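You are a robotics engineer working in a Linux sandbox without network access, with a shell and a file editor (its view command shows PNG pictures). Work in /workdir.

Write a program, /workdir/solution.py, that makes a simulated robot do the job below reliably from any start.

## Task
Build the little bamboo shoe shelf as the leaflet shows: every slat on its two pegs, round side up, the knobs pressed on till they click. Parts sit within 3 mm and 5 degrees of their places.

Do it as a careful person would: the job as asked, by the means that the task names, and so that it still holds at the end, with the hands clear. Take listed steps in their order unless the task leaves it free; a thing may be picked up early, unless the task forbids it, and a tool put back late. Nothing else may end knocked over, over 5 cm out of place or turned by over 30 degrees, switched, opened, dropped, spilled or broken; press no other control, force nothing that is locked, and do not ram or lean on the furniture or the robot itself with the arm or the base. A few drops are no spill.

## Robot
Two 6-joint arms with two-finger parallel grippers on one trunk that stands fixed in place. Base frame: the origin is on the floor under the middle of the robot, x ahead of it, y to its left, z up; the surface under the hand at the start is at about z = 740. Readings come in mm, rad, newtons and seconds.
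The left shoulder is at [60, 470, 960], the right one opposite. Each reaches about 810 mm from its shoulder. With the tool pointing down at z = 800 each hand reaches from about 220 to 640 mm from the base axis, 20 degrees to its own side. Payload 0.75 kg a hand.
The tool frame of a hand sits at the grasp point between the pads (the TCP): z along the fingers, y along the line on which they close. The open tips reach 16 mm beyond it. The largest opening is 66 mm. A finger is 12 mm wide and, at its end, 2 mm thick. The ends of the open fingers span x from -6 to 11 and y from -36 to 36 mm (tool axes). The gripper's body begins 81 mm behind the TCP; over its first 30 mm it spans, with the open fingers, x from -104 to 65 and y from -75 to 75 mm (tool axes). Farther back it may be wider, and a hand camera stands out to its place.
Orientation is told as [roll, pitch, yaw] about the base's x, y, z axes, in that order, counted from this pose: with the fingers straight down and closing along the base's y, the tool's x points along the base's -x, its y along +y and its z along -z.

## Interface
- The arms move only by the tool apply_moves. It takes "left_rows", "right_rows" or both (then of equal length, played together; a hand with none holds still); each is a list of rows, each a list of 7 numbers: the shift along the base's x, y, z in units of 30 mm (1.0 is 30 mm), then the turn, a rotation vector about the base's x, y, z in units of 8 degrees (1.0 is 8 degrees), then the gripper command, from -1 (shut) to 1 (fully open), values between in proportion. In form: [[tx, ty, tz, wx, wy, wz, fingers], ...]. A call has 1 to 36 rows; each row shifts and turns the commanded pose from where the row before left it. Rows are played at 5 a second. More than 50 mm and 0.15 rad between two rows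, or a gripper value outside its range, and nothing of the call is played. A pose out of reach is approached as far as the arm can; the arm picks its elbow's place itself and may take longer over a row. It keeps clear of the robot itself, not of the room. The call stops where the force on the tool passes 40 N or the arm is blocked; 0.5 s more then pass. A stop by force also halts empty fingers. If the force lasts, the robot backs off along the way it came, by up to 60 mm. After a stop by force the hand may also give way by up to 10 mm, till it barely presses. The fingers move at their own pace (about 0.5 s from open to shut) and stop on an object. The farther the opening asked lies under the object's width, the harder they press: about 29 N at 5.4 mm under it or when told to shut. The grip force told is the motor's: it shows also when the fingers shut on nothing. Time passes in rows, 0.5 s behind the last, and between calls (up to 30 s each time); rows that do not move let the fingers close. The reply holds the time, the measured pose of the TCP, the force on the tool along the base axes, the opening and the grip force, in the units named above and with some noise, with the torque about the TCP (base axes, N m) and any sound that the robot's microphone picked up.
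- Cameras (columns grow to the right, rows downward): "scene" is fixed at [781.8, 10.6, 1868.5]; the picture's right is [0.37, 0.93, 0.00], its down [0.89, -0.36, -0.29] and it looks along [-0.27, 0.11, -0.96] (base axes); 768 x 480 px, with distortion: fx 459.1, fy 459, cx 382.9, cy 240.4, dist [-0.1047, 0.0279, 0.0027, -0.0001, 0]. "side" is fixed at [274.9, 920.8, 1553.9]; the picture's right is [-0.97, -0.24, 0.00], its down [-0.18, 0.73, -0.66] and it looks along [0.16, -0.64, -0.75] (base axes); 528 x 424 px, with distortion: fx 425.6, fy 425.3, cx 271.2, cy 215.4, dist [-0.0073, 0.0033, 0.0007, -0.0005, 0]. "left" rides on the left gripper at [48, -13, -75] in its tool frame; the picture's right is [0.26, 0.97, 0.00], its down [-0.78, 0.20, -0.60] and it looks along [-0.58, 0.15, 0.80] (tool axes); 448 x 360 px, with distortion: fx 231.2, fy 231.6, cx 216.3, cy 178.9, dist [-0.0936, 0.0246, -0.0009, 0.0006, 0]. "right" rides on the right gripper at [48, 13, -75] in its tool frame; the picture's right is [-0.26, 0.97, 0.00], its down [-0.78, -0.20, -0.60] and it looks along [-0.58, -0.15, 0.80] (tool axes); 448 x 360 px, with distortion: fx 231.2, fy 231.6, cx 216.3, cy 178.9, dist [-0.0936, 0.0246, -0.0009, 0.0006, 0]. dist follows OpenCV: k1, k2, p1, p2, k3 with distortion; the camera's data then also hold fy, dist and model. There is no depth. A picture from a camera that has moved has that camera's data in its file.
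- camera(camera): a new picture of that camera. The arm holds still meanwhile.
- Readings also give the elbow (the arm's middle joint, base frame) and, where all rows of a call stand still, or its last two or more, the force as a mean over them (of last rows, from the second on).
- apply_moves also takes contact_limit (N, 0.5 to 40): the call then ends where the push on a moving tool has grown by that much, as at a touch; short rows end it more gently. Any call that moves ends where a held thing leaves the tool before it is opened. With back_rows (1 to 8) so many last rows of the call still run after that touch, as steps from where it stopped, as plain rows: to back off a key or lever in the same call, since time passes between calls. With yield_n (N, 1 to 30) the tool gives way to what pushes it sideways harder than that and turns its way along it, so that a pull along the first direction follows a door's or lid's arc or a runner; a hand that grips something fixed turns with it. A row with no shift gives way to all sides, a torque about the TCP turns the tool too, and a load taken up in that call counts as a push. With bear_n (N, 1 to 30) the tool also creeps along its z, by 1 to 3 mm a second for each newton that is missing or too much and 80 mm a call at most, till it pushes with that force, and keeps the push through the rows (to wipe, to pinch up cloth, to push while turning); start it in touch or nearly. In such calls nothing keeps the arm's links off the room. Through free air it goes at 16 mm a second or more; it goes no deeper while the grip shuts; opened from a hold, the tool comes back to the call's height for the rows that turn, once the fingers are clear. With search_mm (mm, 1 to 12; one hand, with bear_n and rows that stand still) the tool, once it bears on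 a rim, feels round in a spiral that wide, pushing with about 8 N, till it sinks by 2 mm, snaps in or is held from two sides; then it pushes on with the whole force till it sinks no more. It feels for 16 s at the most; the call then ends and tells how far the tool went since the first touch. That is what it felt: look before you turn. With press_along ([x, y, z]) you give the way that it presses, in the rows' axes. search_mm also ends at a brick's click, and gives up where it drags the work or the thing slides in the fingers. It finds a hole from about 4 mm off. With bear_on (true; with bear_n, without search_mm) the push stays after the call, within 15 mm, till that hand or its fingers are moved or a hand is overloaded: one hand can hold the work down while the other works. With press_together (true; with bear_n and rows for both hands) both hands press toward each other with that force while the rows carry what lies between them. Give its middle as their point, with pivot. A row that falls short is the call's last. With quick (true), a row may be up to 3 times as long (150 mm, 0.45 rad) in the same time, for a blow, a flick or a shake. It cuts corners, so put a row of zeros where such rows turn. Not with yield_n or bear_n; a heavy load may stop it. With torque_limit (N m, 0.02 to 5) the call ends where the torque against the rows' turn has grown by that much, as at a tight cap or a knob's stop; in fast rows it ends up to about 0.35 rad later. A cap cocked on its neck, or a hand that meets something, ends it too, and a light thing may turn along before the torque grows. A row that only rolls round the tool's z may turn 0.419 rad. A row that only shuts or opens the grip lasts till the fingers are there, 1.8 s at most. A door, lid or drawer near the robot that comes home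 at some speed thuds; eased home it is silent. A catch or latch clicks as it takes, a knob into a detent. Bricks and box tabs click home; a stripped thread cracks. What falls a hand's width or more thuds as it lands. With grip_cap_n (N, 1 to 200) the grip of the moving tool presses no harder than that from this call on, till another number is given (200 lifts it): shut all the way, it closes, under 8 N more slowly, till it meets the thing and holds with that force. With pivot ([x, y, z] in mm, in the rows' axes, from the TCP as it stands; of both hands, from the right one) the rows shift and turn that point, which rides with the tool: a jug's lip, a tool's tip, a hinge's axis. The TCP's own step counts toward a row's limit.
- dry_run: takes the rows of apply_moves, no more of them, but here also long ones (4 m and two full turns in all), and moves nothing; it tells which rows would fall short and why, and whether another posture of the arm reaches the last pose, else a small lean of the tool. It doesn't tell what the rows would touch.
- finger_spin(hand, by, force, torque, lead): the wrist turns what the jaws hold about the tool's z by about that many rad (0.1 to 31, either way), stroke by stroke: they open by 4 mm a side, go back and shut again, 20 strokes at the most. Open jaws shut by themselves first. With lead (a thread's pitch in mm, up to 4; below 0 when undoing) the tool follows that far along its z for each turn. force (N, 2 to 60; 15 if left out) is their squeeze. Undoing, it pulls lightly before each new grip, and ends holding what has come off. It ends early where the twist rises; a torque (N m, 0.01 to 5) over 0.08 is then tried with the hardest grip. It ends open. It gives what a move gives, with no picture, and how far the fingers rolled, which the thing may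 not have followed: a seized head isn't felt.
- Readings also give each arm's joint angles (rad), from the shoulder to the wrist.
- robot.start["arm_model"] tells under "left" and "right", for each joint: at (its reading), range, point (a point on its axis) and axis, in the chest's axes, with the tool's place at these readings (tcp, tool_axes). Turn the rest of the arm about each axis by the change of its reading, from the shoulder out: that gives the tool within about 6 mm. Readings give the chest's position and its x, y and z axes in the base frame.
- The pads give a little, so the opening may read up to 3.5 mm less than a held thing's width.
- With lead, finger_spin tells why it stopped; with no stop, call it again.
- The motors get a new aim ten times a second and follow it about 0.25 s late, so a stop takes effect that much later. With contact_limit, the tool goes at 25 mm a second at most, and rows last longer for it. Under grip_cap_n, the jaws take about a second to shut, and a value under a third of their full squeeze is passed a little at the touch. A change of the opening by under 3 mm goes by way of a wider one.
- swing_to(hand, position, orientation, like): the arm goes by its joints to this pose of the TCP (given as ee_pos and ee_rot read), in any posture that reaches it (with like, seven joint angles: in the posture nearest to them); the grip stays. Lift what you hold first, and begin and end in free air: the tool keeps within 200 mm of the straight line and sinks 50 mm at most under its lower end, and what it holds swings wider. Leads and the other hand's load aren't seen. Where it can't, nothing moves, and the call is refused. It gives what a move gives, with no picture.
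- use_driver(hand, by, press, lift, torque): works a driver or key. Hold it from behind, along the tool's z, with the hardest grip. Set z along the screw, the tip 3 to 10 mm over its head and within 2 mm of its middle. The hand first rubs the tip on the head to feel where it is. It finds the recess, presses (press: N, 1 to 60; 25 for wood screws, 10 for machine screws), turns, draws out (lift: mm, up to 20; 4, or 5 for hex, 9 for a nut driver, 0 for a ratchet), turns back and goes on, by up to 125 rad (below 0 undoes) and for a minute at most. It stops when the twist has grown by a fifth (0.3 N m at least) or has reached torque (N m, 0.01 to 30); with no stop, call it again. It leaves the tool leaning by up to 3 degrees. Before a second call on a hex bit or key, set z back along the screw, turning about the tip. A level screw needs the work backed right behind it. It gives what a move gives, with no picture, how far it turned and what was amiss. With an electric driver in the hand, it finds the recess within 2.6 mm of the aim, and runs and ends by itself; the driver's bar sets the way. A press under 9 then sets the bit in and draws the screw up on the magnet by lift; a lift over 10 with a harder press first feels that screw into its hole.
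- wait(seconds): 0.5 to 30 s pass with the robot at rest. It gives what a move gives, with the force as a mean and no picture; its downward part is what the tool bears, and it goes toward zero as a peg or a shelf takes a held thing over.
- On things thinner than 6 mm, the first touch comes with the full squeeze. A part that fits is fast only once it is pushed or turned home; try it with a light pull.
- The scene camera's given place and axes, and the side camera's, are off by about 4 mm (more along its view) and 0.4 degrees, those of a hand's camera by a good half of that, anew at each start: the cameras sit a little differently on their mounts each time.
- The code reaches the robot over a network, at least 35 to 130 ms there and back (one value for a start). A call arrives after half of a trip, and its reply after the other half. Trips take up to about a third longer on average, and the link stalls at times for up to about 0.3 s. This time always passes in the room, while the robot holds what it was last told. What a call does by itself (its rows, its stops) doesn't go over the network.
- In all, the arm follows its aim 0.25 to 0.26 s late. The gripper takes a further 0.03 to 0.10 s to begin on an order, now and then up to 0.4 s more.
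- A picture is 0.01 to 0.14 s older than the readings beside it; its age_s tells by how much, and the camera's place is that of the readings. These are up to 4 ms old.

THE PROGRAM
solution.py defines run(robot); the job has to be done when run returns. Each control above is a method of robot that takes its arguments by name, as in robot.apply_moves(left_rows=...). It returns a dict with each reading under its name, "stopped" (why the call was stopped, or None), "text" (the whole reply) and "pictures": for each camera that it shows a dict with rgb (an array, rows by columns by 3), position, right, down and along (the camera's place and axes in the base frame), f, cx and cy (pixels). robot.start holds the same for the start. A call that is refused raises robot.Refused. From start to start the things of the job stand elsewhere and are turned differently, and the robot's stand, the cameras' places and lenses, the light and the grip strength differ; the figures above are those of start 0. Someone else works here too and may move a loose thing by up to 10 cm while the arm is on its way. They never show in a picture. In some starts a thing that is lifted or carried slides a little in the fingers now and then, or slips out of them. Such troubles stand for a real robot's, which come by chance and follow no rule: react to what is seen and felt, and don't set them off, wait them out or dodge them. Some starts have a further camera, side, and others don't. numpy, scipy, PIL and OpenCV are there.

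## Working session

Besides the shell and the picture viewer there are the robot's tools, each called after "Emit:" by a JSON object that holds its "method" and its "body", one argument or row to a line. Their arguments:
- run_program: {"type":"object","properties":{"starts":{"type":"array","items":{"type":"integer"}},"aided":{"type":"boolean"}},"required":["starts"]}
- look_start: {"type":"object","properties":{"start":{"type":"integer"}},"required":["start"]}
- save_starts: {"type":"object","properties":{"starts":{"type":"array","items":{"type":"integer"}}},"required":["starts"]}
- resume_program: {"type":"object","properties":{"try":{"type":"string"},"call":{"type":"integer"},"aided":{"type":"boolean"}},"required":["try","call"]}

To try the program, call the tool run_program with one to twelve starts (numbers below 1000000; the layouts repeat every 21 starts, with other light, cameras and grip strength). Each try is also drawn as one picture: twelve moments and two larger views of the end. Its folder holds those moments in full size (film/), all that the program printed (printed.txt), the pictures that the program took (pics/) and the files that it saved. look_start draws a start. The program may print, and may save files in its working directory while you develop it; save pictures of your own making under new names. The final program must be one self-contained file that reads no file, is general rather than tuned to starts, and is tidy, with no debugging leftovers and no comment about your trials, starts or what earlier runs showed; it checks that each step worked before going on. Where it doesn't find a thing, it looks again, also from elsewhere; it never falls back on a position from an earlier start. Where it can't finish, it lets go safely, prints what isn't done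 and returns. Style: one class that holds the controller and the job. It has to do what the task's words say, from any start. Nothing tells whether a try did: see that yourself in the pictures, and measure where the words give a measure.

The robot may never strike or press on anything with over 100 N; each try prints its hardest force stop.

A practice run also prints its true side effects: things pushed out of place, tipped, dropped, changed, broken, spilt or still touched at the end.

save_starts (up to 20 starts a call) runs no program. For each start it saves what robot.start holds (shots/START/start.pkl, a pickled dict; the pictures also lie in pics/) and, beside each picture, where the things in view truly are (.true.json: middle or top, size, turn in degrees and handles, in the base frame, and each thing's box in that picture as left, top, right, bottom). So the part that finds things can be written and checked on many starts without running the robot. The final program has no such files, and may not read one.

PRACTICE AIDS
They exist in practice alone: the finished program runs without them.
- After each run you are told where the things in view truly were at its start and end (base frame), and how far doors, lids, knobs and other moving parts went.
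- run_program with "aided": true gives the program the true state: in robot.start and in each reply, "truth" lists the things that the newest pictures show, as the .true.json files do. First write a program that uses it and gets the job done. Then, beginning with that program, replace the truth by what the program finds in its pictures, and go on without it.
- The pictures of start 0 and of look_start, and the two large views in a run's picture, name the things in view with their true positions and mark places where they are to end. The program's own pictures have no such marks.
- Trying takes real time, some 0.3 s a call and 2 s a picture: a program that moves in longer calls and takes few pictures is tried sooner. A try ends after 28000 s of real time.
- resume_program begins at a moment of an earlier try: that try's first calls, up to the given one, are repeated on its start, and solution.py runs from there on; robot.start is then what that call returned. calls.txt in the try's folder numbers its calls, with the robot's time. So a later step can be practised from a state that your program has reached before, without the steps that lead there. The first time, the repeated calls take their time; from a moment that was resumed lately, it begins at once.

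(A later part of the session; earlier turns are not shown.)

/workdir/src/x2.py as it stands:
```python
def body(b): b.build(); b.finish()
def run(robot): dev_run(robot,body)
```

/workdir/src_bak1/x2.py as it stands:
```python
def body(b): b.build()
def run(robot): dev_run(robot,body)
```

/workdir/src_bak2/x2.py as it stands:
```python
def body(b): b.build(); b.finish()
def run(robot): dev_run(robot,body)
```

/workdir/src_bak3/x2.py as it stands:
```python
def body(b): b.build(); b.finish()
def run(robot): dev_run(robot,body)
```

```bash
cd /workdir && ls && wc -l src/*.py && cat mk.sh rs.sh x2.py
```

```text
__pycache__
ba0.py
ba1.py
core.py
dv.py
e.py
hold.py
k1.pkl
k2.pkl
lg.sh
lib0.py
main.py
mk.sh
mont.py
o1.txt
o2.txt
ov.py
p1.pkl
p2.pkl
pics
q1.pkl
q2.pkl
rs.sh
runs
shots
sm.py
solution.py
src
src_bak1
src_bak2
src_bak3
start0
sub.py
t1.py
t10.py
t11.py
t12.py
t13.py
t14.py
t15.py
t16.py
t17.py
t18.py
t19.py
t2.py
t20.py
t21.py
t22.py
t23.py
t24.py
t25.py
t26.py
t27.py
t3.py
t30.py
t31.py
t32.py
t33.py
t34.py
t35.py
t36.py
t37.py
t38.py
t39.py
t4.py
t40.py
t41.py
t42.py
t43.py
t44.py
t45.py
t46.py
t47.py
t48.py
t49.py
t5.py
t50.py
t51.py
t52.py
t53.py
t54.py
t55.py
t56.py
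t57.py
t58.py
t59.py
t6.pkl
t6.py
t60.py
t61.py
t62.py
t63.py
t64.py
t65.py
t7.py
t8.py
t9.py
v
vis.py
  301 src/a_geometry.py
  237 src/b_vision.py
  336 src/c_state.py
   92 src/d_motion.py
   82 src/e_survey.py
  226 src/f_plan.py
  346 src/g_job.py
   13 src/x1.py
    2 src/x2.py
   15 src/x3.py
    4 src/x4.py
   12 src/x5.py
  115 src/z_dev.py
 1781 total
#!/bin/bash
cd /workdir/src; cat [a-h]_*.py > ../main.py; cat ../main.py z_dev.py $1 > ../solution.py; python3 -m py_compile ../solution.py
#!/bin/bash
cat > src/x4.py <<EOT
def body(b):
    b.assemble()
    b.finish()
def run(robot): resume(robot,'$1',body)
EOT
./mk.sh x4.pycat: x2.py: No such file or directory
```

```bash
cd /workdir && cat src/a_geometry.py
```

```text
"""Builds the little bamboo shoe shelf with two soft arms.

The arms' readings are too rough for pegs and holes, so every picture is compared, edge by edge,
with models of the parts. One Kalman filter keeps the poses of the parts, the mounts of the cameras
and the errors of the arms. Lengths are in mm, angles in rad, poses are 4 x 4 matrices.
"""
from itertools import product
from types import SimpleNamespace as Record

import cv2
import numpy as np
from numpy.linalg import inv, norm, solve
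from scipy.ndimage import gaussian_filter1d
from scipy.optimize import linear_sum_assignment
from scipy.spatial import ConvexHull
from scipy.spatial.transform import Rotation

X, Y, Z = range(3)
DEG = np.pi / 180
TABLE_Z = 740.0

# A part's origin is the middle of its underside. Slats run along x, rails along y, posts along z.
RAIL_X, HOLE_Y, PEG_PITCH = 68.0, 145.0, 50.0
FRAME_TOP, RAIL_TOP, SLAT_TOP, PEG_LENGTH = 35.8, 19.8, 8.4, 10.3
POST_FOOT, POST_SHOULDER, POST_LENGTH = 18.0, 128.0, 163.5
HOLDER_PITCH, HOLDER_TOP = 56.0, 25.0
WIDTH = {"slat": 23.4, "rail": 26.5, "post": 23.1, "knob": 22.5}
MARKS = {"slat": [(-RAIL_X, 0, 0), (RAIL_X, 0, 0)], "rail": [(0, -HOLE_Y, 0), (0, HOLE_Y, 0)],
         "post": [(0, 0, 0)], "knob": [(0, 0, 0)]}

UPPER_ARM, ELBOW_OFFSET, FOREARM, HAND_LENGTH = 300.0, 59.5, 300.0, 199.7
STRAIGHT_ELBOW = np.arctan2(ELBOW_OFFSET, UPPER_ARM)
JOINT_LOW = np.array([-2.9, -1.4, STRAIGHT_ELBOW + 0.33, -2.9, 0.22, -2.98])
JOINT_HIGH = np.array([2.9, 1.19, 2.9, 2.9, 2.13, 2.98])
JOINT_SLACK = np.array([0.06, 0.01, 0.06, 0.06, 0.05, 0.05])
FRICTION = np.array([3.3, 21, 6, 3, 4, 5]) / 1000
RUN_UP = np.array([4, 14, 9, 7, 7, 7]) / 1000
FULL_OPENING = 66.0


# ---------------------------------------------------------------- poses

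def shift(x=0.0, y=0.0, z=0.0):
    """Translation; like most helpers here it also takes arrays and then gives a stack of poses."""
    pose = np.zeros(np.broadcast(x, y, z).shape + (4, 4)) + np.eye(4)
    pose[..., X, 3], pose[..., Y, 3], pose[..., Z, 3] = x, y, z
    return pose


def turn(axis, angle):
    pose = shift(np.zeros(np.shape(angle)))
    i, j = (axis + 1) % 3, (axis + 2) % 3
    pose[..., i, i] = pose[..., j, j] = np.cos(angle)
    pose[..., j, i], pose[..., i, j] = np.sin(angle), -np.sin(angle)
    return pose


def flat(x, y, yaw, z=TABLE_Z):
    return shift(x, y, z) @ turn(Z, yaw)


def heading(pose):
    return np.arctan2(pose[1, 0] - pose[0, 1], pose[0, 0] + pose[1, 1])


def apply(pose, points):
    return np.asarray(points, float) @ np.swapaxes(pose[..., :3, :3], -1, -2) + pose[..., None, :3, 3]


def nudge(pose, step):
    """Shifts a pose by step[:3] and turns it about its own origin by the rotation vector step[3:]."""
    step = np.asarray(step, float)
    result = shift(*(pose[:3, 3] + step[..., :3]).T)
    result[..., :3, :3] = Rotation.from_rotvec(step[..., 3:]).as_matrix() @ pose[:3, :3]
    return result


def gap(goal, pose):
    """The step that nudges pose onto goal."""
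    return np.r_[goal[:3, 3] - pose[:3, 3], Rotation.from_matrix(goal[:3, :3] @ pose[:3, :3].T).as_rotvec()]


def to_twist(point, axes=np.eye(3)):
    """Maps a small step, taken at a point in the given axes, to a twist about the base's origin."""
    return np.block([[axes, np.cross(point, axes.T).T], [np.zeros((3, 3)), axes]])


def unit(vectors):
    return vectors / norm(vectors, axis=-1, keepdims=True)


# ---------------------------------------------------------------- arm

def links(angles):
    """Frames of the six joints and of the tool, seen from the shoulder."""
    offsets = [shift(), shift(), shift(ELBOW_OFFSET, 0, UPPER_ARM), shift(z=FOREARM), shift(), shift()]
    frames = [shift()]
    for offset, axis, angle in zip(offsets, (Z, Y, Y, Z, Y, Z), np.moveaxis(angles, -1, 0)):
        frames.append(frames[-1] @ offset @ turn(axis, angle))
    return frames[1:] + [frames[-1] @ shift(z=HAND_LENGTH)]


def joint_angles(tool):
    """Angles, elbow up, that give this tool pose as seen from the shoulder."""
    x, y, z = np.moveaxis(tool[..., :3, 3] - HAND_LENGTH * tool[..., :3, 2], -1, 0)
    upper = np.hypot(UPPER_ARM, ELBOW_OFFSET)
    bend = np.arccos(np.clip((x * x + y * y + z * z - upper ** 2 - FOREARM ** 2) / (2 * upper * FOREARM), -1, 1))
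    waist = np.arctan2(y, x)
    lean = np.arctan2(np.hypot(x, y), z) - np.arctan2(FOREARM * np.sin(bend), upper + FOREARM * np.cos(bend))
    wrist = turn(Y, -lean - bend) @ turn(Z, -waist) @ tool
    return np.stack([waist, lean - STRAIGHT_ELBOW, bend + STRAIGHT_ELBOW,
                     np.arctan2(wrist[..., 1, 2], wrist[..., 0, 2]), np.arccos(np.clip(wrist[..., 2, 2], -1, 1)),
                     np.arctan2(wrist[..., 2, 1], -wrist[..., 2, 0])], -1)


def joint_axes(frames):
    return [frame[..., :3, axis] for frame, axis in zip(frames, (Z, Y, Y, Z, Y, Z))]


def gravity_torques(angles):
    """Rough torques (N m) that the arm's own weight puts on its joints."""
    frames = links(angles)
    places, axes = np.stack([frame[..., :3, 3] for frame in frames[:6]], -2), np.stack(joint_axes(frames), -2)
    centres = np.stack([places[..., 1:3, :].mean(-2), places[..., 2:4, :].mean(-2), places[..., 4, :],
                        apply(frames[6], [[-10, 0, -85]])[..., 0, :]], -2)
    borne = 0.00981 * np.array([0.8, 0.8, 0.6, 0.55]) * (np.arange(6)[:, None] <= [1, 2, 4, 5])
    levers = borne @ centres - borne.sum(1)[:, None] * places
    return axes[..., Y] * levers[..., X] - axes[..., X] * levers[..., Y]


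def hand_balls(side, opening):
    """Balls (x, y, z, radius, margin wanted) that cover a hand, in its tool frame."""
    finger = [(x, y, z, radius, 1) for xs, y, z, radius in (
        ((0, 8), 1, 15.5, 1), ((-1.5, 8.5), 2.6, 9, 2.2), ((-3, 8.5), 4.5, 2, 3.5), ((-4.5, 9), 6.5, -7, 4.5),
        ((-7, 10.5), 9, -19, 6), ((-12, 13), 13, -34, 9), ((-15, 18), 14, -56, 12)) for x in xs]
    balls = [(x, way * (y + opening / 2), z, radius, margin) for x, y, z, radius, margin in finger for way in (-1, 1)]
    balls += [(x, y, -91, 20, 5) for x in (-12, 12) for y in (-60, -30, 0, 30, 60)]
    balls += [(-82, 0, -103, 30, 5), (-50, 0, -100, 22, 5), (53, -13 * side, -82, 20, 5), (35, -13 * side, -98, 18, 5)]
    return np.array(balls + [(0, 0, z, 42, 8) for z in (-135, -168, -200)], float)


def ball_gaps(centres, radii, boxes):
    """Distance of each ball from the nearest of the boxes (pose, half size), up to 40."""
    points = np.ascontiguousarray(centres.reshape(-1, 3).T, np.float32)
    nearest = np.full(points.shape[1], 1000, np.float32)
    low, high = points.min(1) - 40 - radii.max(), points.max(1) + 40 + radii.max()
    for pose, half in boxes:
        extent = np.abs(pose[:3, :3]) @ half
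        if (pose[:3, 3] + extent > low).all() and (pose[:3, 3] - extent < high).all():
            back = inv(pose).astype(np.float32)
            beyond = np.abs(back[:3, :3] @ points + back[:3, 3:]) - half.astype(np.float32)[:, None]
            outside = np.sqrt(np.square(np.maximum(beyond, 0)).sum(0))
            nearest = np.minimum(nearest, outside + np.minimum(beyond.max(0), 0))
    return np.minimum(nearest.reshape(centres.shape[:-1]) - radii, 40)


# ---------------------------------------------------------------- ways to hold the parts

PAD = np.array([3.8, 0, 12.0])
FINGER_END = 16.5
BACK_OFF = 55.0
RELAY_COST = 8.0


def grasp_table(kind):
    """Tool poses in the part's frame, as approached and as held once the jaws have squared the part up.

    A tilt turns the tool about its closing line; a skew or lean turns that line, for parts at the edge of reach.
    """
    options = {
        "slat": [*product(range(-60, 61, 15), (-36, -24, -12, 0, 12, 24, 33, 40), [0], [0]),
                 *product(range(-60, 61, 30), (-36, 24, 33, 40), (-44, -32, -20, 20, 32, 44), [0])],
        "rail": [*product(range(-75, 76, 15), (-36, -24, -12, 0, 12, 24, 33, 40), [0], [0]),
                 *product(range(-75, 76, 25), (-36, 24, 33, 40), [0], (-18, -12, -6, 6, 12, 18))],
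        "post": [*product([112], (-66, -56, -46, 0, 10, 19), [0], [0]), *product([95], (0, 12, 24), [0], [0]),
                 *product([78], (12, 24, 32), [0], [0])],
        "knob": [*product([10], (-36, -24, -12, 0, 12, 24, 32, 38), [0], [0]),
                 *product([15], (-42, 44, 48, 52, 56), [0], [0])],
    }[kind]
    offset, tilt, skew, lean = (np.array(options) * [1, DEG, DEG, DEG]).T
    opening = (WIDTH[kind] + 12 * np.abs(np.sin(skew))) / np.cos(skew) + 11
    down = turn(Y, np.pi - tilt)
    if kind in ("post", "knob"):
        held = approach = shift(z=offset) @ down @ shift(*-PAD)
        cost = np.square(tilt / 0.5) if kind == "knob" else np.square(tilt / 0.7) + (112 - offset) / 40
    else:
        spot = turn(Z, np.pi / 2 * (kind == "rail")) @ shift(offset, 0, 1.2 + 2 * (kind == "rail") + 5 * abs(np.sin(tilt)))
        tip = down @ shift(-PAD[X], 0, -FINGER_END)
        held = spot @ tip
        approach = spot @ shift(z=opening / 2 * np.abs(np.sin(lean))) @ turn(Z, skew) @ turn(X, lean) @ tip
        cost = np.square(tilt / 0.45) + np.square((offset + 30 * (kind == "slat")) / 45)
        cost += 3 * ((skew != 0) | (lean != 0)) + np.square(skew / 0.4) + np.square(lean / 0.15)
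    spins = turn(Z, np.arange(0, 360, {"post": 15, "knob": 7.5}.get(kind, 180)) * DEG)
    # Seen at a low angle, a rail hides its posts.
    blind = np.square(np.maximum(tilt - 0.2, 0) / 0.13) * (kind == "rail")
    return Record(approach=approach, held=held, opening=opening, cost=cost, blind=blind, skew=skew, lean=lean, spins=spins)


# ---------------------------------------------------------------- models of the parts

TABLE, DARK, LIGHT, PEG, HOLE, POST, KNOB, BLOCK, FINGER, LINE = range(10)
COLOURS = np.array([(128, 128, 128), (125, 62, 27), (200, 142, 60), (167, 130, 77), (32, 20, 12),
                    (150, 88, 32), (62, 38, 30), (170, 132, 82), (34, 34, 34), (32, 20, 12)], float)


def contrast(inner, outer):
    """Channel weights that best tell two colours apart under changing light; zeros if they look alike."""
    spread = sum(colour[:, :, None] * colour[:, None] for colour in (inner, outer)) / 16 + 64 * np.eye(3) + 64
    weights = solve(spread, (inner - outer)[..., None])[..., 0]
    strength = (weights * (inner - outer)).sum(1, keepdims=True)
    return weights * (strength > 3) / np.maximum(strength, 3)


def lathe(profile, x=0.0, y=0.0, z=0.0, sides=16):
    stretch = 2 / (1 + np.cos(np.pi / sides))
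    return np.array([(x + stretch * radius * np.cos(angle), y + stretch * radius * np.sin(angle), z + height)
                     for radius, height in profile for angle in np.arange(sides) * 2 * np.pi / sides])


def beam(profile, half_length, axis, across=0.0, z=0.0):
    points = np.array([(end * half_length, across + side * width, z + height)
                       for width, height in profile for side in (-1, 1) for end in (-1, 1)])
    return points if axis == X else points[:, [1, 0, 2]]


def rail_solids(x=0.0, z=0.0):
    profile = [(12.6, 0), (13.23, 0.64), (13.23, 13.5), (12.3, 16.2), (10.6, 17.3), (2, 19.6)]
    holes = [(lathe([(6.4, 19.5), (6.4, 19.7)], x, end * HOLE_Y, z, 20), HOLE) for end in (-1, 1)]
    pegs = [(lathe([(2.82, 18.8), (2.82, 28.1), (2.0, 30.05)], x, k * PEG_PITCH, z, 12), PEG) for k in range(-2, 3)]
    return [(beam(profile, 161.5, Y, x, z), DARK)] + holes + pegs


def finger_solids(way):
    blade = [(x, y, 16) for x in (-1.1, 8.7) for y in (0, 1.8)]
    blade += [(x, y, -38) for x in (-19.4, 20.5) for y in (4.7, 21.8)]
    root = [(x, y, z) for x, z in ((22, -34), (30, -45), (30, -58), (24, -90), (-27, -90), (-27, -50), (-21, -34))
            for y in (4, 25)]
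    return [(np.array(blade) * [1, way, 1], FINGER), (np.array(root, float) * [1, way, 1], None)]


def box_balls(centre, half):
    """Balls (x, y, z, radius, margin wanted) in a row along a box."""
    radius, way = np.median(half), np.eye(3)[half.argmax()]
    length = half.max() - radius
    return [(*(centre + way * at), radius, 2) for at in np.linspace(-length, length, 2 + int(length / 9))]


def model(solids, boxes=()):
    """A shape made of convex solids (corners, material), with points along all edges that may show.

    A solid without material only hides things; light bamboo has dark ends. The boxes (centre, half size) are what the hands avoid.
    """
    shape = Record(solids=[], boxes=np.array(boxes, float).reshape(-1, 2, 3))
    samples = []
    for number, (corners, material) in enumerate(solids):
        hull = ConvexHull(corners)
        centre = (corners.min(0) + corners.max(0)) / 2
        shape.solids.append(Record(planes=np.unique(hull.equations.round(4), axis=0), corners=corners,
                                   centre=centre, radius=norm(corners - centre, axis=1).max(),
                                   material=FINGER if material is None else material))
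        normals, girth = hull.equations[:, :3], np.median(np.ptp(corners, axis=0))
        for face, corner in product(range(len(normals)), range(3)):
            other = hull.neighbors[face, corner]
            start, end = corners[np.delete(hull.simplices[face], corner)]
            length = norm(end - start)
            if material is not None and other > face and length > 0.5 and normals[face] @ normals[other] < 0.99999:
                count = max(1, round(length / 1.5))
                sides = [DARK if material == LIGHT and abs(normals[k, X]) > 0.99 else material for k in (face, other)]
                samples += [np.r_[start + (k + 0.5) / count * (end - start), (end - start) / length,
                                  normals[face], normals[other], number, *sides, girth] for k in range(count)]
    shape.samples, shape.balls = np.array(samples), np.array([ball for box in shape.boxes for ball in box_balls(*box)])
    return shape


def models():
    cross_bar = [(14, 0), (14.6, 0.64), (14.6, 11.2), (12.7, 13.2), (9.3, 14.1)]
    slat = [(11.7, 0), (11.7, 5.03), (10.05, 6.8), (7, 7.7), (2, 8.37)]
    post = [(lathe([(11.85, POST_FOOT), (11.85, 126.2)], sides=24), POST),
            (lathe([(10.9, 127.6), (10.9, 127.7)], sides=24), KNOB),
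            (lathe([(12.15, 87.05), (12.15, 87.15)], sides=24), LINE),
            (lathe([(5.44, 128.3), (5.44, 160.25), (3.6, POST_LENGTH)]), PEG),
            (lathe([(3.76, 0), (5.33, 3.8), (5.33, POST_FOOT + 1)]), PEG)]
    return {
        "frame": model(rail_solids(-RAIL_X, 15.7) + rail_solids(RAIL_X, 15.7)
                       + [(beam(cross_bar, 93.7, X, end * HOLE_Y), DARK) for end in (-1, 1)],
                       [box for way in (-1, 1) for box in (((way * RAIL_X, 0, 18), (13.5, 162, 18)),
                                                           ((way * RAIL_X, 0, 41), (3, 103, 5)),
                                                           ((0, way * HOLE_Y, 8), (94, 15, 8)))]),
        "rail": model(rail_solids(), [((0, 0, 10), (13.3, 162, 10)), ((0, 0, 25), (3, 103, 5))]),
        "slat": model([(beam(slat, 84.8, X), LIGHT)]
                      + [(lathe([(3.33, 8.2), (3.33, 8.5)], end * RAIL_X), HOLE) for end in (-1, 1)],
                      [((0, 0, 4.2), (85, 11.7, 4.2))]),
        "post": model(post, [((0, 0, 72), (11.5, 11.5, 54)), ((0, 0, 82), (5.4, 5.4, 82))]),
        "knob": model([(lathe([(11.4, 0), (11.4, 19.5), (7, 25.5)], sides=24), KNOB)],
                      [((0, 0, 13), (11.4, 11.4, 13))]),
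        "holder": model([(beam([(33.7, 0), (33.7, HOLDER_TOP)], 111, Y), BLOCK)], [((0, 0, 12.5), (34, 111, 12.5))]),
        "finger-": model(finger_solids(-1)),
        "finger+": model(finger_solids(1)),
    }
```

```bash
cd /workdir && cat src/b_vision.py
```

```text
# ---------------------------------------------------------------- pictures

def camera_pose(picture):
    left, _, right = np.linalg.svd(np.c_[picture["right"], picture["down"], picture["along"]])
    pose = shift(*picture["position"])
    pose[:3, :3] = left @ right
    return pose


def project(picture, points):
    """Pixels of points given in the camera's frame; those behind it or far aside land off the picture."""
    depth = np.maximum(points[..., 2], 1.0)
    x, y = (np.clip(points[..., axis] / depth, -1.6, 1.6) for axis in (X, Y))
    k1, k2, p1, p2, k3 = picture.get("dist", np.zeros(5))
    r2 = x * x + y * y
    radial = 1 + k1 * r2 + k2 * r2 ** 2 + k3 * r2 ** 3
    column = picture["f"] * (x * radial + 2 * p1 * x * y + p2 * (r2 + 2 * x * x)) + picture["cx"]
    row = picture.get("fy", picture["f"]) * (y * radial + p1 * (r2 + 2 * y * y) + 2 * p2 * x * y) + picture["cy"]
    return np.where(((points[..., 2] > 12) & (r2 < 2.2))[..., None], np.stack([column, row], -1), -1000.0)


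def inside(picture, pixels, border=0):
    return ((pixels >= border) & (pixels <= np.array(picture["rgb"].shape[1::-1]) - 1 - border)).all(-1)


def sample(image, pixels):
    pixels = pixels.astype(np.float32)
    return cv2.remap(image, pixels[..., 0], pixels[..., 1], cv2.INTER_LINEAR, borderMode=cv2.BORDER_REPLICATE)


def balanced(picture, camera):
    """The picture scaled so that the table is middle grey, and the colours that the materials then have."""
    image = picture["rgb"].astype(np.float32)
    pixels = project(picture, apply(inv(camera), [*product(range(270, 690, 12), range(-500, 600, 12), [TABLE_Z])]))
    columns, rows = pixels[inside(picture, pixels)].astype(int).T
    colours = image[rows, columns]
    colours = colours[(np.ptp(colours, axis=1) < 0.25 * colours.max(1)) & (colours.max(1) > 65)]
    table = np.median(colours, axis=0) if len(colours) > 20 else np.percentile(image, 70, axis=(0, 1))
    # Where the table is burnt out, the black fingers tell the exposure.
    exposure = np.where(table < 250, table / 128, max(2.0, np.percentile(image, 10) / 32))
    return image * (128 / table).astype(np.float32), np.minimum(COLOURS * exposure, 255) * 128 / table


def first_hits(eye, rays, owners, scene):
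    """Distance and material of the first solid along each ray, apart from the ray's own solid."""
    depth, material = np.full(len(rays), 1e5), np.full(len(rays), TABLE)
    for number, (shape, pose) in enumerate(scene):
        origin, ways = apply(inv(pose), [eye])[0], rays @ pose[:3, :3]
        for index, solid in enumerate(shape.solids):
            centre = solid.centre - origin
            near = centre @ centre - (ways @ centre) ** 2 < solid.radius ** 2
            near = np.flatnonzero(near & (owners != 100 * number + index))
            if len(near):
                slope = ways[near] @ solid.planes[:, :3].T + 1e-12
                reach = -(solid.planes[:, :3] @ origin + solid.planes[:, 3]) / slope
                enter, leave = np.where(slope < 0, reach, 0).max(1), np.where(slope >= 0, reach, 1e5).min(1)
                hit = (enter < leave) & (enter < depth[near])
                depth[near[hit]], material[near[hit]] = enter[hit], solid.material
    return depth.reshape(3, -1), material.reshape(3, -1)


def pick_out(edges, which):
    return Record(**{name: values[which] for name, values in vars(edges).items()})


def outline(view, camera, scene, spacing=3, only=None):
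    """Points on the visible outlines of the scene's (shape, pose) pairs, some pixels apart."""
    picture, rows = view.picture, [np.zeros((0, 16))]
    for number, (shape, pose) in enumerate(scene):
        if only is None or number in only:
            relative = inv(camera) @ pose
            sight = shape.samples[:, :3] - inv(relative)[:3, 3]
            first, second = ((sight * shape.samples[:, k:k + 3]).sum(1) < 0 for k in (6, 9))
            rim = (first != second) & (shape.samples[:, 15] * picture["f"] > 4 * norm(sight, axis=1))
            found, outward = shape.samples[rim], unit(np.cross(shape.samples[rim, 3:6], sight[rim]))
            outward *= np.sign((outward * (found[:, 6:9] + found[:, 9:12])).sum(1))[:, None]
            rows.append(np.c_[found[:, :3], apply(relative, found[:, :3]), found[:, 3:6] @ relative[:3, :3].T,
                              outward @ relative[:3, :3].T, np.full(len(found), number), found[:, 12],
                              np.where(first[rim], found[:, 13], found[:, 14]), np.abs(found[:, 3:6]).argmax(1)])
    rows = np.vstack(rows)
    rows = rows[inside(picture, project(picture, rows[:, 3:6]), 5)]
    cells = np.c_[project(picture, rows[:, 3:6]) // spacing, rows[:, 12:14]]
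    rows = rows[np.unique(cells @ [1e9, 1e6, 1e3, 1], return_index=True)[1]]
    local, seen, tangent, outward = rows[:, :3], rows[:, 3:6], rows[:, 6:9], rows[:, 9:12]
    owner, solid, material, direction = rows[:, 12:].astype(int).T
    pixel, distance = project(picture, seen), norm(seen, axis=1)
    normal = unit(project(picture, seen + 0.05 * tangent) - pixel)[:, ::-1] * [1, -1]
    normal *= np.sign((normal * (project(picture, seen + 0.05 * outward) - pixel)).sum(1))[:, None]
    aside = outward * (2.5 * distance / picture["f"])[:, None]
    rays = unit(np.vstack([seen, seen + aside, seen - aside])) @ camera[:3, :3].T
    depth, behind = first_hits(camera[:3, 3], rays, np.tile(100 * owner + solid, 3), scene)
    weights = contrast(view.palette[material], view.palette[behind[1]])
    clear = (depth[0] > distance - 1.2) & (depth[1:].min(0) > distance * (1 - 7 / picture["f"]) - 6)
    return pick_out(Record(local=local, pixel=pixel, normal=normal, weights=weights, owner=owner,
                           material=material, behind=behind[1], direction=direction, scale=picture["f"] / distance),
                    clear & weights.any(1))


def shaded(colours, seen):
    """The colours, dimmed to the brightness of those seen."""
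    return colours * np.clip((seen * colours).sum(1) / np.square(colours).sum(1), 0.15, 1.2)[:, None]


def edge_offsets(view, edges, pixels, reach):
    """How far along its normal each edge really lies (pixels), and how clearly it shows (0 to 1)."""
    steps = np.arange(-4 - np.ceil(reach.max()), 5 + np.ceil(reach.max()))
    line = pixels[:, None] + steps[:, None] * edges.normal[:, None]
    tangent = edges.normal[:, None, ::-1] * [1, -1]
    colours = sum(sample(view.image, line + k * tangent) for k in (-1, 0, 1)) / 3
    each, inner, outer = np.arange(len(line)), view.palette[edges.material], view.palette[edges.behind]
    # Where only the table is expected behind an edge, anything may be there: go by the colour that is seen.
    seen = colours[each, np.searchsorted(steps, reach + 1.5)]
    outer = np.where(((edges.behind == TABLE) & contrast(inner, seen).any(1))[:, None], seen, outer)
    in_shade = [shaded(colour, colours[:, np.searchsorted(steps, at)]) for colour, at in ((inner, -2), (outer, 2))]
    slope = -4 * gaussian_filter1d(colours, 1.0, axis=1, order=1, mode="nearest")
    drop = np.maximum(*((slope * contrast(*pair)[:, None]).sum(2) for pair in ((inner, outer), in_shade)))
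    lines = edges.material == LINE
    drop[lines] = 8 * gaussian_filter1d(np.log(colours[lines].sum(2) + 20), 1.0, axis=1, order=2, mode="nearest")
    before, at, after, steps = drop[:, :-2], drop[:, 1:-1], drop[:, 2:], steps[1:-1]
    peak = (at >= before) & (at > after) & (at > 0.15) & (np.abs(steps) <= reach[:, None] + 0.5)
    score = peak * at * np.exp(-0.5 * (steps / reach[:, None]) ** 2)
    best = each, score.argmax(1)
    fraction = 0.5 * (before - after)[best] / np.minimum((before - 2 * at + after)[best], -1e-6)
    return steps[best[1]] + np.clip(fraction, -1, 1), (score[best] > 0) * np.minimum(at[best] / 0.8, 1)


def edge_scores(view, edges, pixels, blur):
    """How well the edges agree with the blurred picture, for each of many guesses at their pixels."""
    if blur not in view.gradients:
        view.gradients[blur] = np.gradient(cv2.GaussianBlur(view.image, (0, 0), blur), axis=(1, 0))
    drop = -sum((sample(gradient, pixels) * (edges.weights * edges.normal[:, [axis]]).astype(np.float32)).sum(-1)
                for axis, gradient in enumerate(view.gradients[blur]))
    return (np.clip(2.5 * np.hypot(blur, 1.2) * drop, -0.3, 0.8) * inside(view.picture, pixels)).mean(-1)


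def pixel_slopes(view, camera, points, normals):
    """How a twist of the points in the base frame moves their pixels along the normals."""
    seen = apply(inv(camera), points)
    pixels = project(view.picture, seen)
    slopes = np.stack([((project(view.picture, seen + 0.01 * axis) - pixels) * normals).sum(1) * 100
                       for axis in camera[:3, :3]], 1)
    return pixels, np.c_[slopes, np.cross(points, slopes)]


# ---------------------------------------------------------------- the table seen from above

CELL = 2.5
MAP_X, MAP_Y = np.mgrid[180:860:CELL, -780:780:CELL]
# Colour from above, height of the top, footprint (x, y, half x, half y) and the yaws to try.
PATTERNS = {
    "frame": ((135, 80, 50), 28, [(way * RAIL_X, 0, 13, 162) for way in (-1, 1)]
              + [(0, way * HOLE_Y, 94, 14) for way in (-1, 1)], np.arange(-40, 41, 2) * DEG),
    "holder": ((165, 122, 80), 25, [(0, 0, 34, 111)], np.arange(-90, 90, 4) * DEG),
    "rail": ((135, 80, 50), 14, [(0, 0, 13, 162)], np.arange(-90, 90, 2) * DEG),
    "slat": ((200, 145, 84), 6, [(0, 0, 85, 11.7)], np.arange(-90, 90, 3) * DEG),
    "knob": ((68, 44, 36), 15, [(0, 0, 10.5, 10.5)], [0.0]),
}


def map_pixels(view, camera, height):
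    return project(view.picture, apply(inv(camera), np.dstack([MAP_X, MAP_Y, 0 * MAP_X + TABLE_Z + height])))


def likeness(image, colour):
    """How much each pixel looks like this colour, allowing for shade and gloss (0 to 1)."""
    error = image - colour
    spread = np.outer(colour, colour) / 36 + 18 ** 2 + 64 * np.eye(3)
    return np.exp(-(((error @ inv(spread)) * error).sum(-1) / 9) ** 2).astype(np.float32)


def on_map(array, points):
    cells = np.round((points[..., :2] - [MAP_X[0, 0], MAP_Y[0, 0]]) / CELL).astype(int)
    cells = np.clip(cells, 0, np.array(array.shape) - 1)
    return array[cells[..., 0], cells[..., 1]]


def footprint(rectangles, yaw, grow):
    """Mask of rectangles (x, y, half x, half y), grown and turned, with the origin in its middle."""
    cells = int(max(np.hypot(abs(x) + half_x, abs(y) + half_y) for x, y, half_x, half_y in rectangles) / CELL) + 8
    u, v = np.mgrid[-cells:cells + 1, -cells:cells + 1] * CELL
    u, v = u * np.cos(yaw) + v * np.sin(yaw), v * np.cos(yaw) - u * np.sin(yaw)
    return np.any([(abs(u - x) <= half_x + grow) & (abs(v - y) <= half_y + grow)
                   for x, y, half_x, half_y in rectangles], axis=0)


def match(plan, rectangles, yaws, surround=1.0):
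    """For each cell the best score, and its yaw, of a pattern that is filled inside and empty around."""
    best, best_yaw = np.full(plan.shape, -1.0), np.zeros(plan.shape)
    for yaw in yaws:
        core = footprint(rectangles, yaw, -2)
        ring = footprint(rectangles, yaw, 10) & ~footprint(rectangles, yaw, 4)
        kernel = (core / core.sum() - surround * ring / ring.sum()).astype(np.float32)
        score = cv2.filter2D(plan, -1, kernel, borderType=cv2.BORDER_CONSTANT)
        best_yaw[score > best], best = yaw, np.maximum(best, score)
    return best, best_yaw


def peaks(score, yaws, count, floor, apart=14):
    """Poses on the table at the highest peaks of a score."""
    score, poses = score.copy(), []
    while len(poses) < count and score.max() > floor:
        cell = np.unravel_index(score.argmax(), score.shape)
        poses.append(flat(MAP_X[cell], MAP_Y[cell], yaws[cell]))
        score[np.hypot(MAP_X - MAP_X[cell], MAP_Y - MAP_Y[cell]) < apart] = -1
    return poses


def covered(view, camera, scene):
    """Mask of the picture's pixels that the scene's (shape, pose) pairs take up."""
    mask = np.zeros(view.image.shape[:2], np.float32)
    for shape, pose in scene:
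        for solid in shape.solids:
            pixels = project(view.picture, apply(inv(camera) @ pose, solid.corners))
            if pixels.min() > -1000:
                cv2.fillConvexPoly(mask, cv2.convexHull(pixels.round().astype(np.int32)), 1)
    return mask


def leaflet_boxes(view, camera):
    """Boxes (pose, half size) for the white leaflets, which lean away from the robot."""
    pixels = map_pixels(view, camera, 16)
    image = sample(view.image, pixels)
    paper = (image.min(2) > 150) & (np.ptp(image, axis=2) < 0.26 * image.max(2)) & inside(view.picture, pixels)
    paper = cv2.morphologyEx((paper & (MAP_X > 560)).astype(np.uint8), cv2.MORPH_OPEN, np.ones((3, 3), np.uint8))
    boxes = []
    for contour in cv2.findContours(paper, cv2.RETR_EXTERNAL, cv2.CHAIN_APPROX_SIMPLE)[0]:
        hull = cv2.approxPolyDP(cv2.convexHull(contour), 3, True)[:, 0]
        corners = np.c_[MAP_X[hull[:, 1], 0], MAP_Y[0, hull[:, 0]]]
        sides = [(a, b) for a, b in zip(corners, np.roll(corners, 1, 0))
                 if abs(b[1] - a[1]) > max(90, 1.5 * abs(b[0] - a[0])) and a[0] + b[0] < 2 * corners[:, 0].mean()]
        if sides and cv2.contourArea(hull) > 1200:
            a, b = max(sides, key=lambda side: norm(side[1] - side[0]))
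            foot = flat(*(a + b) / 2, np.arctan((a[0] - b[0]) / (b[1] - a[1])), TABLE_Z + 16)
            boxes.append((foot @ turn(Y, 30 * DEG) @ shift(12, 0, 140), np.array([16, norm(b - a) / 2 + 8, 160])))
    return boxes
```

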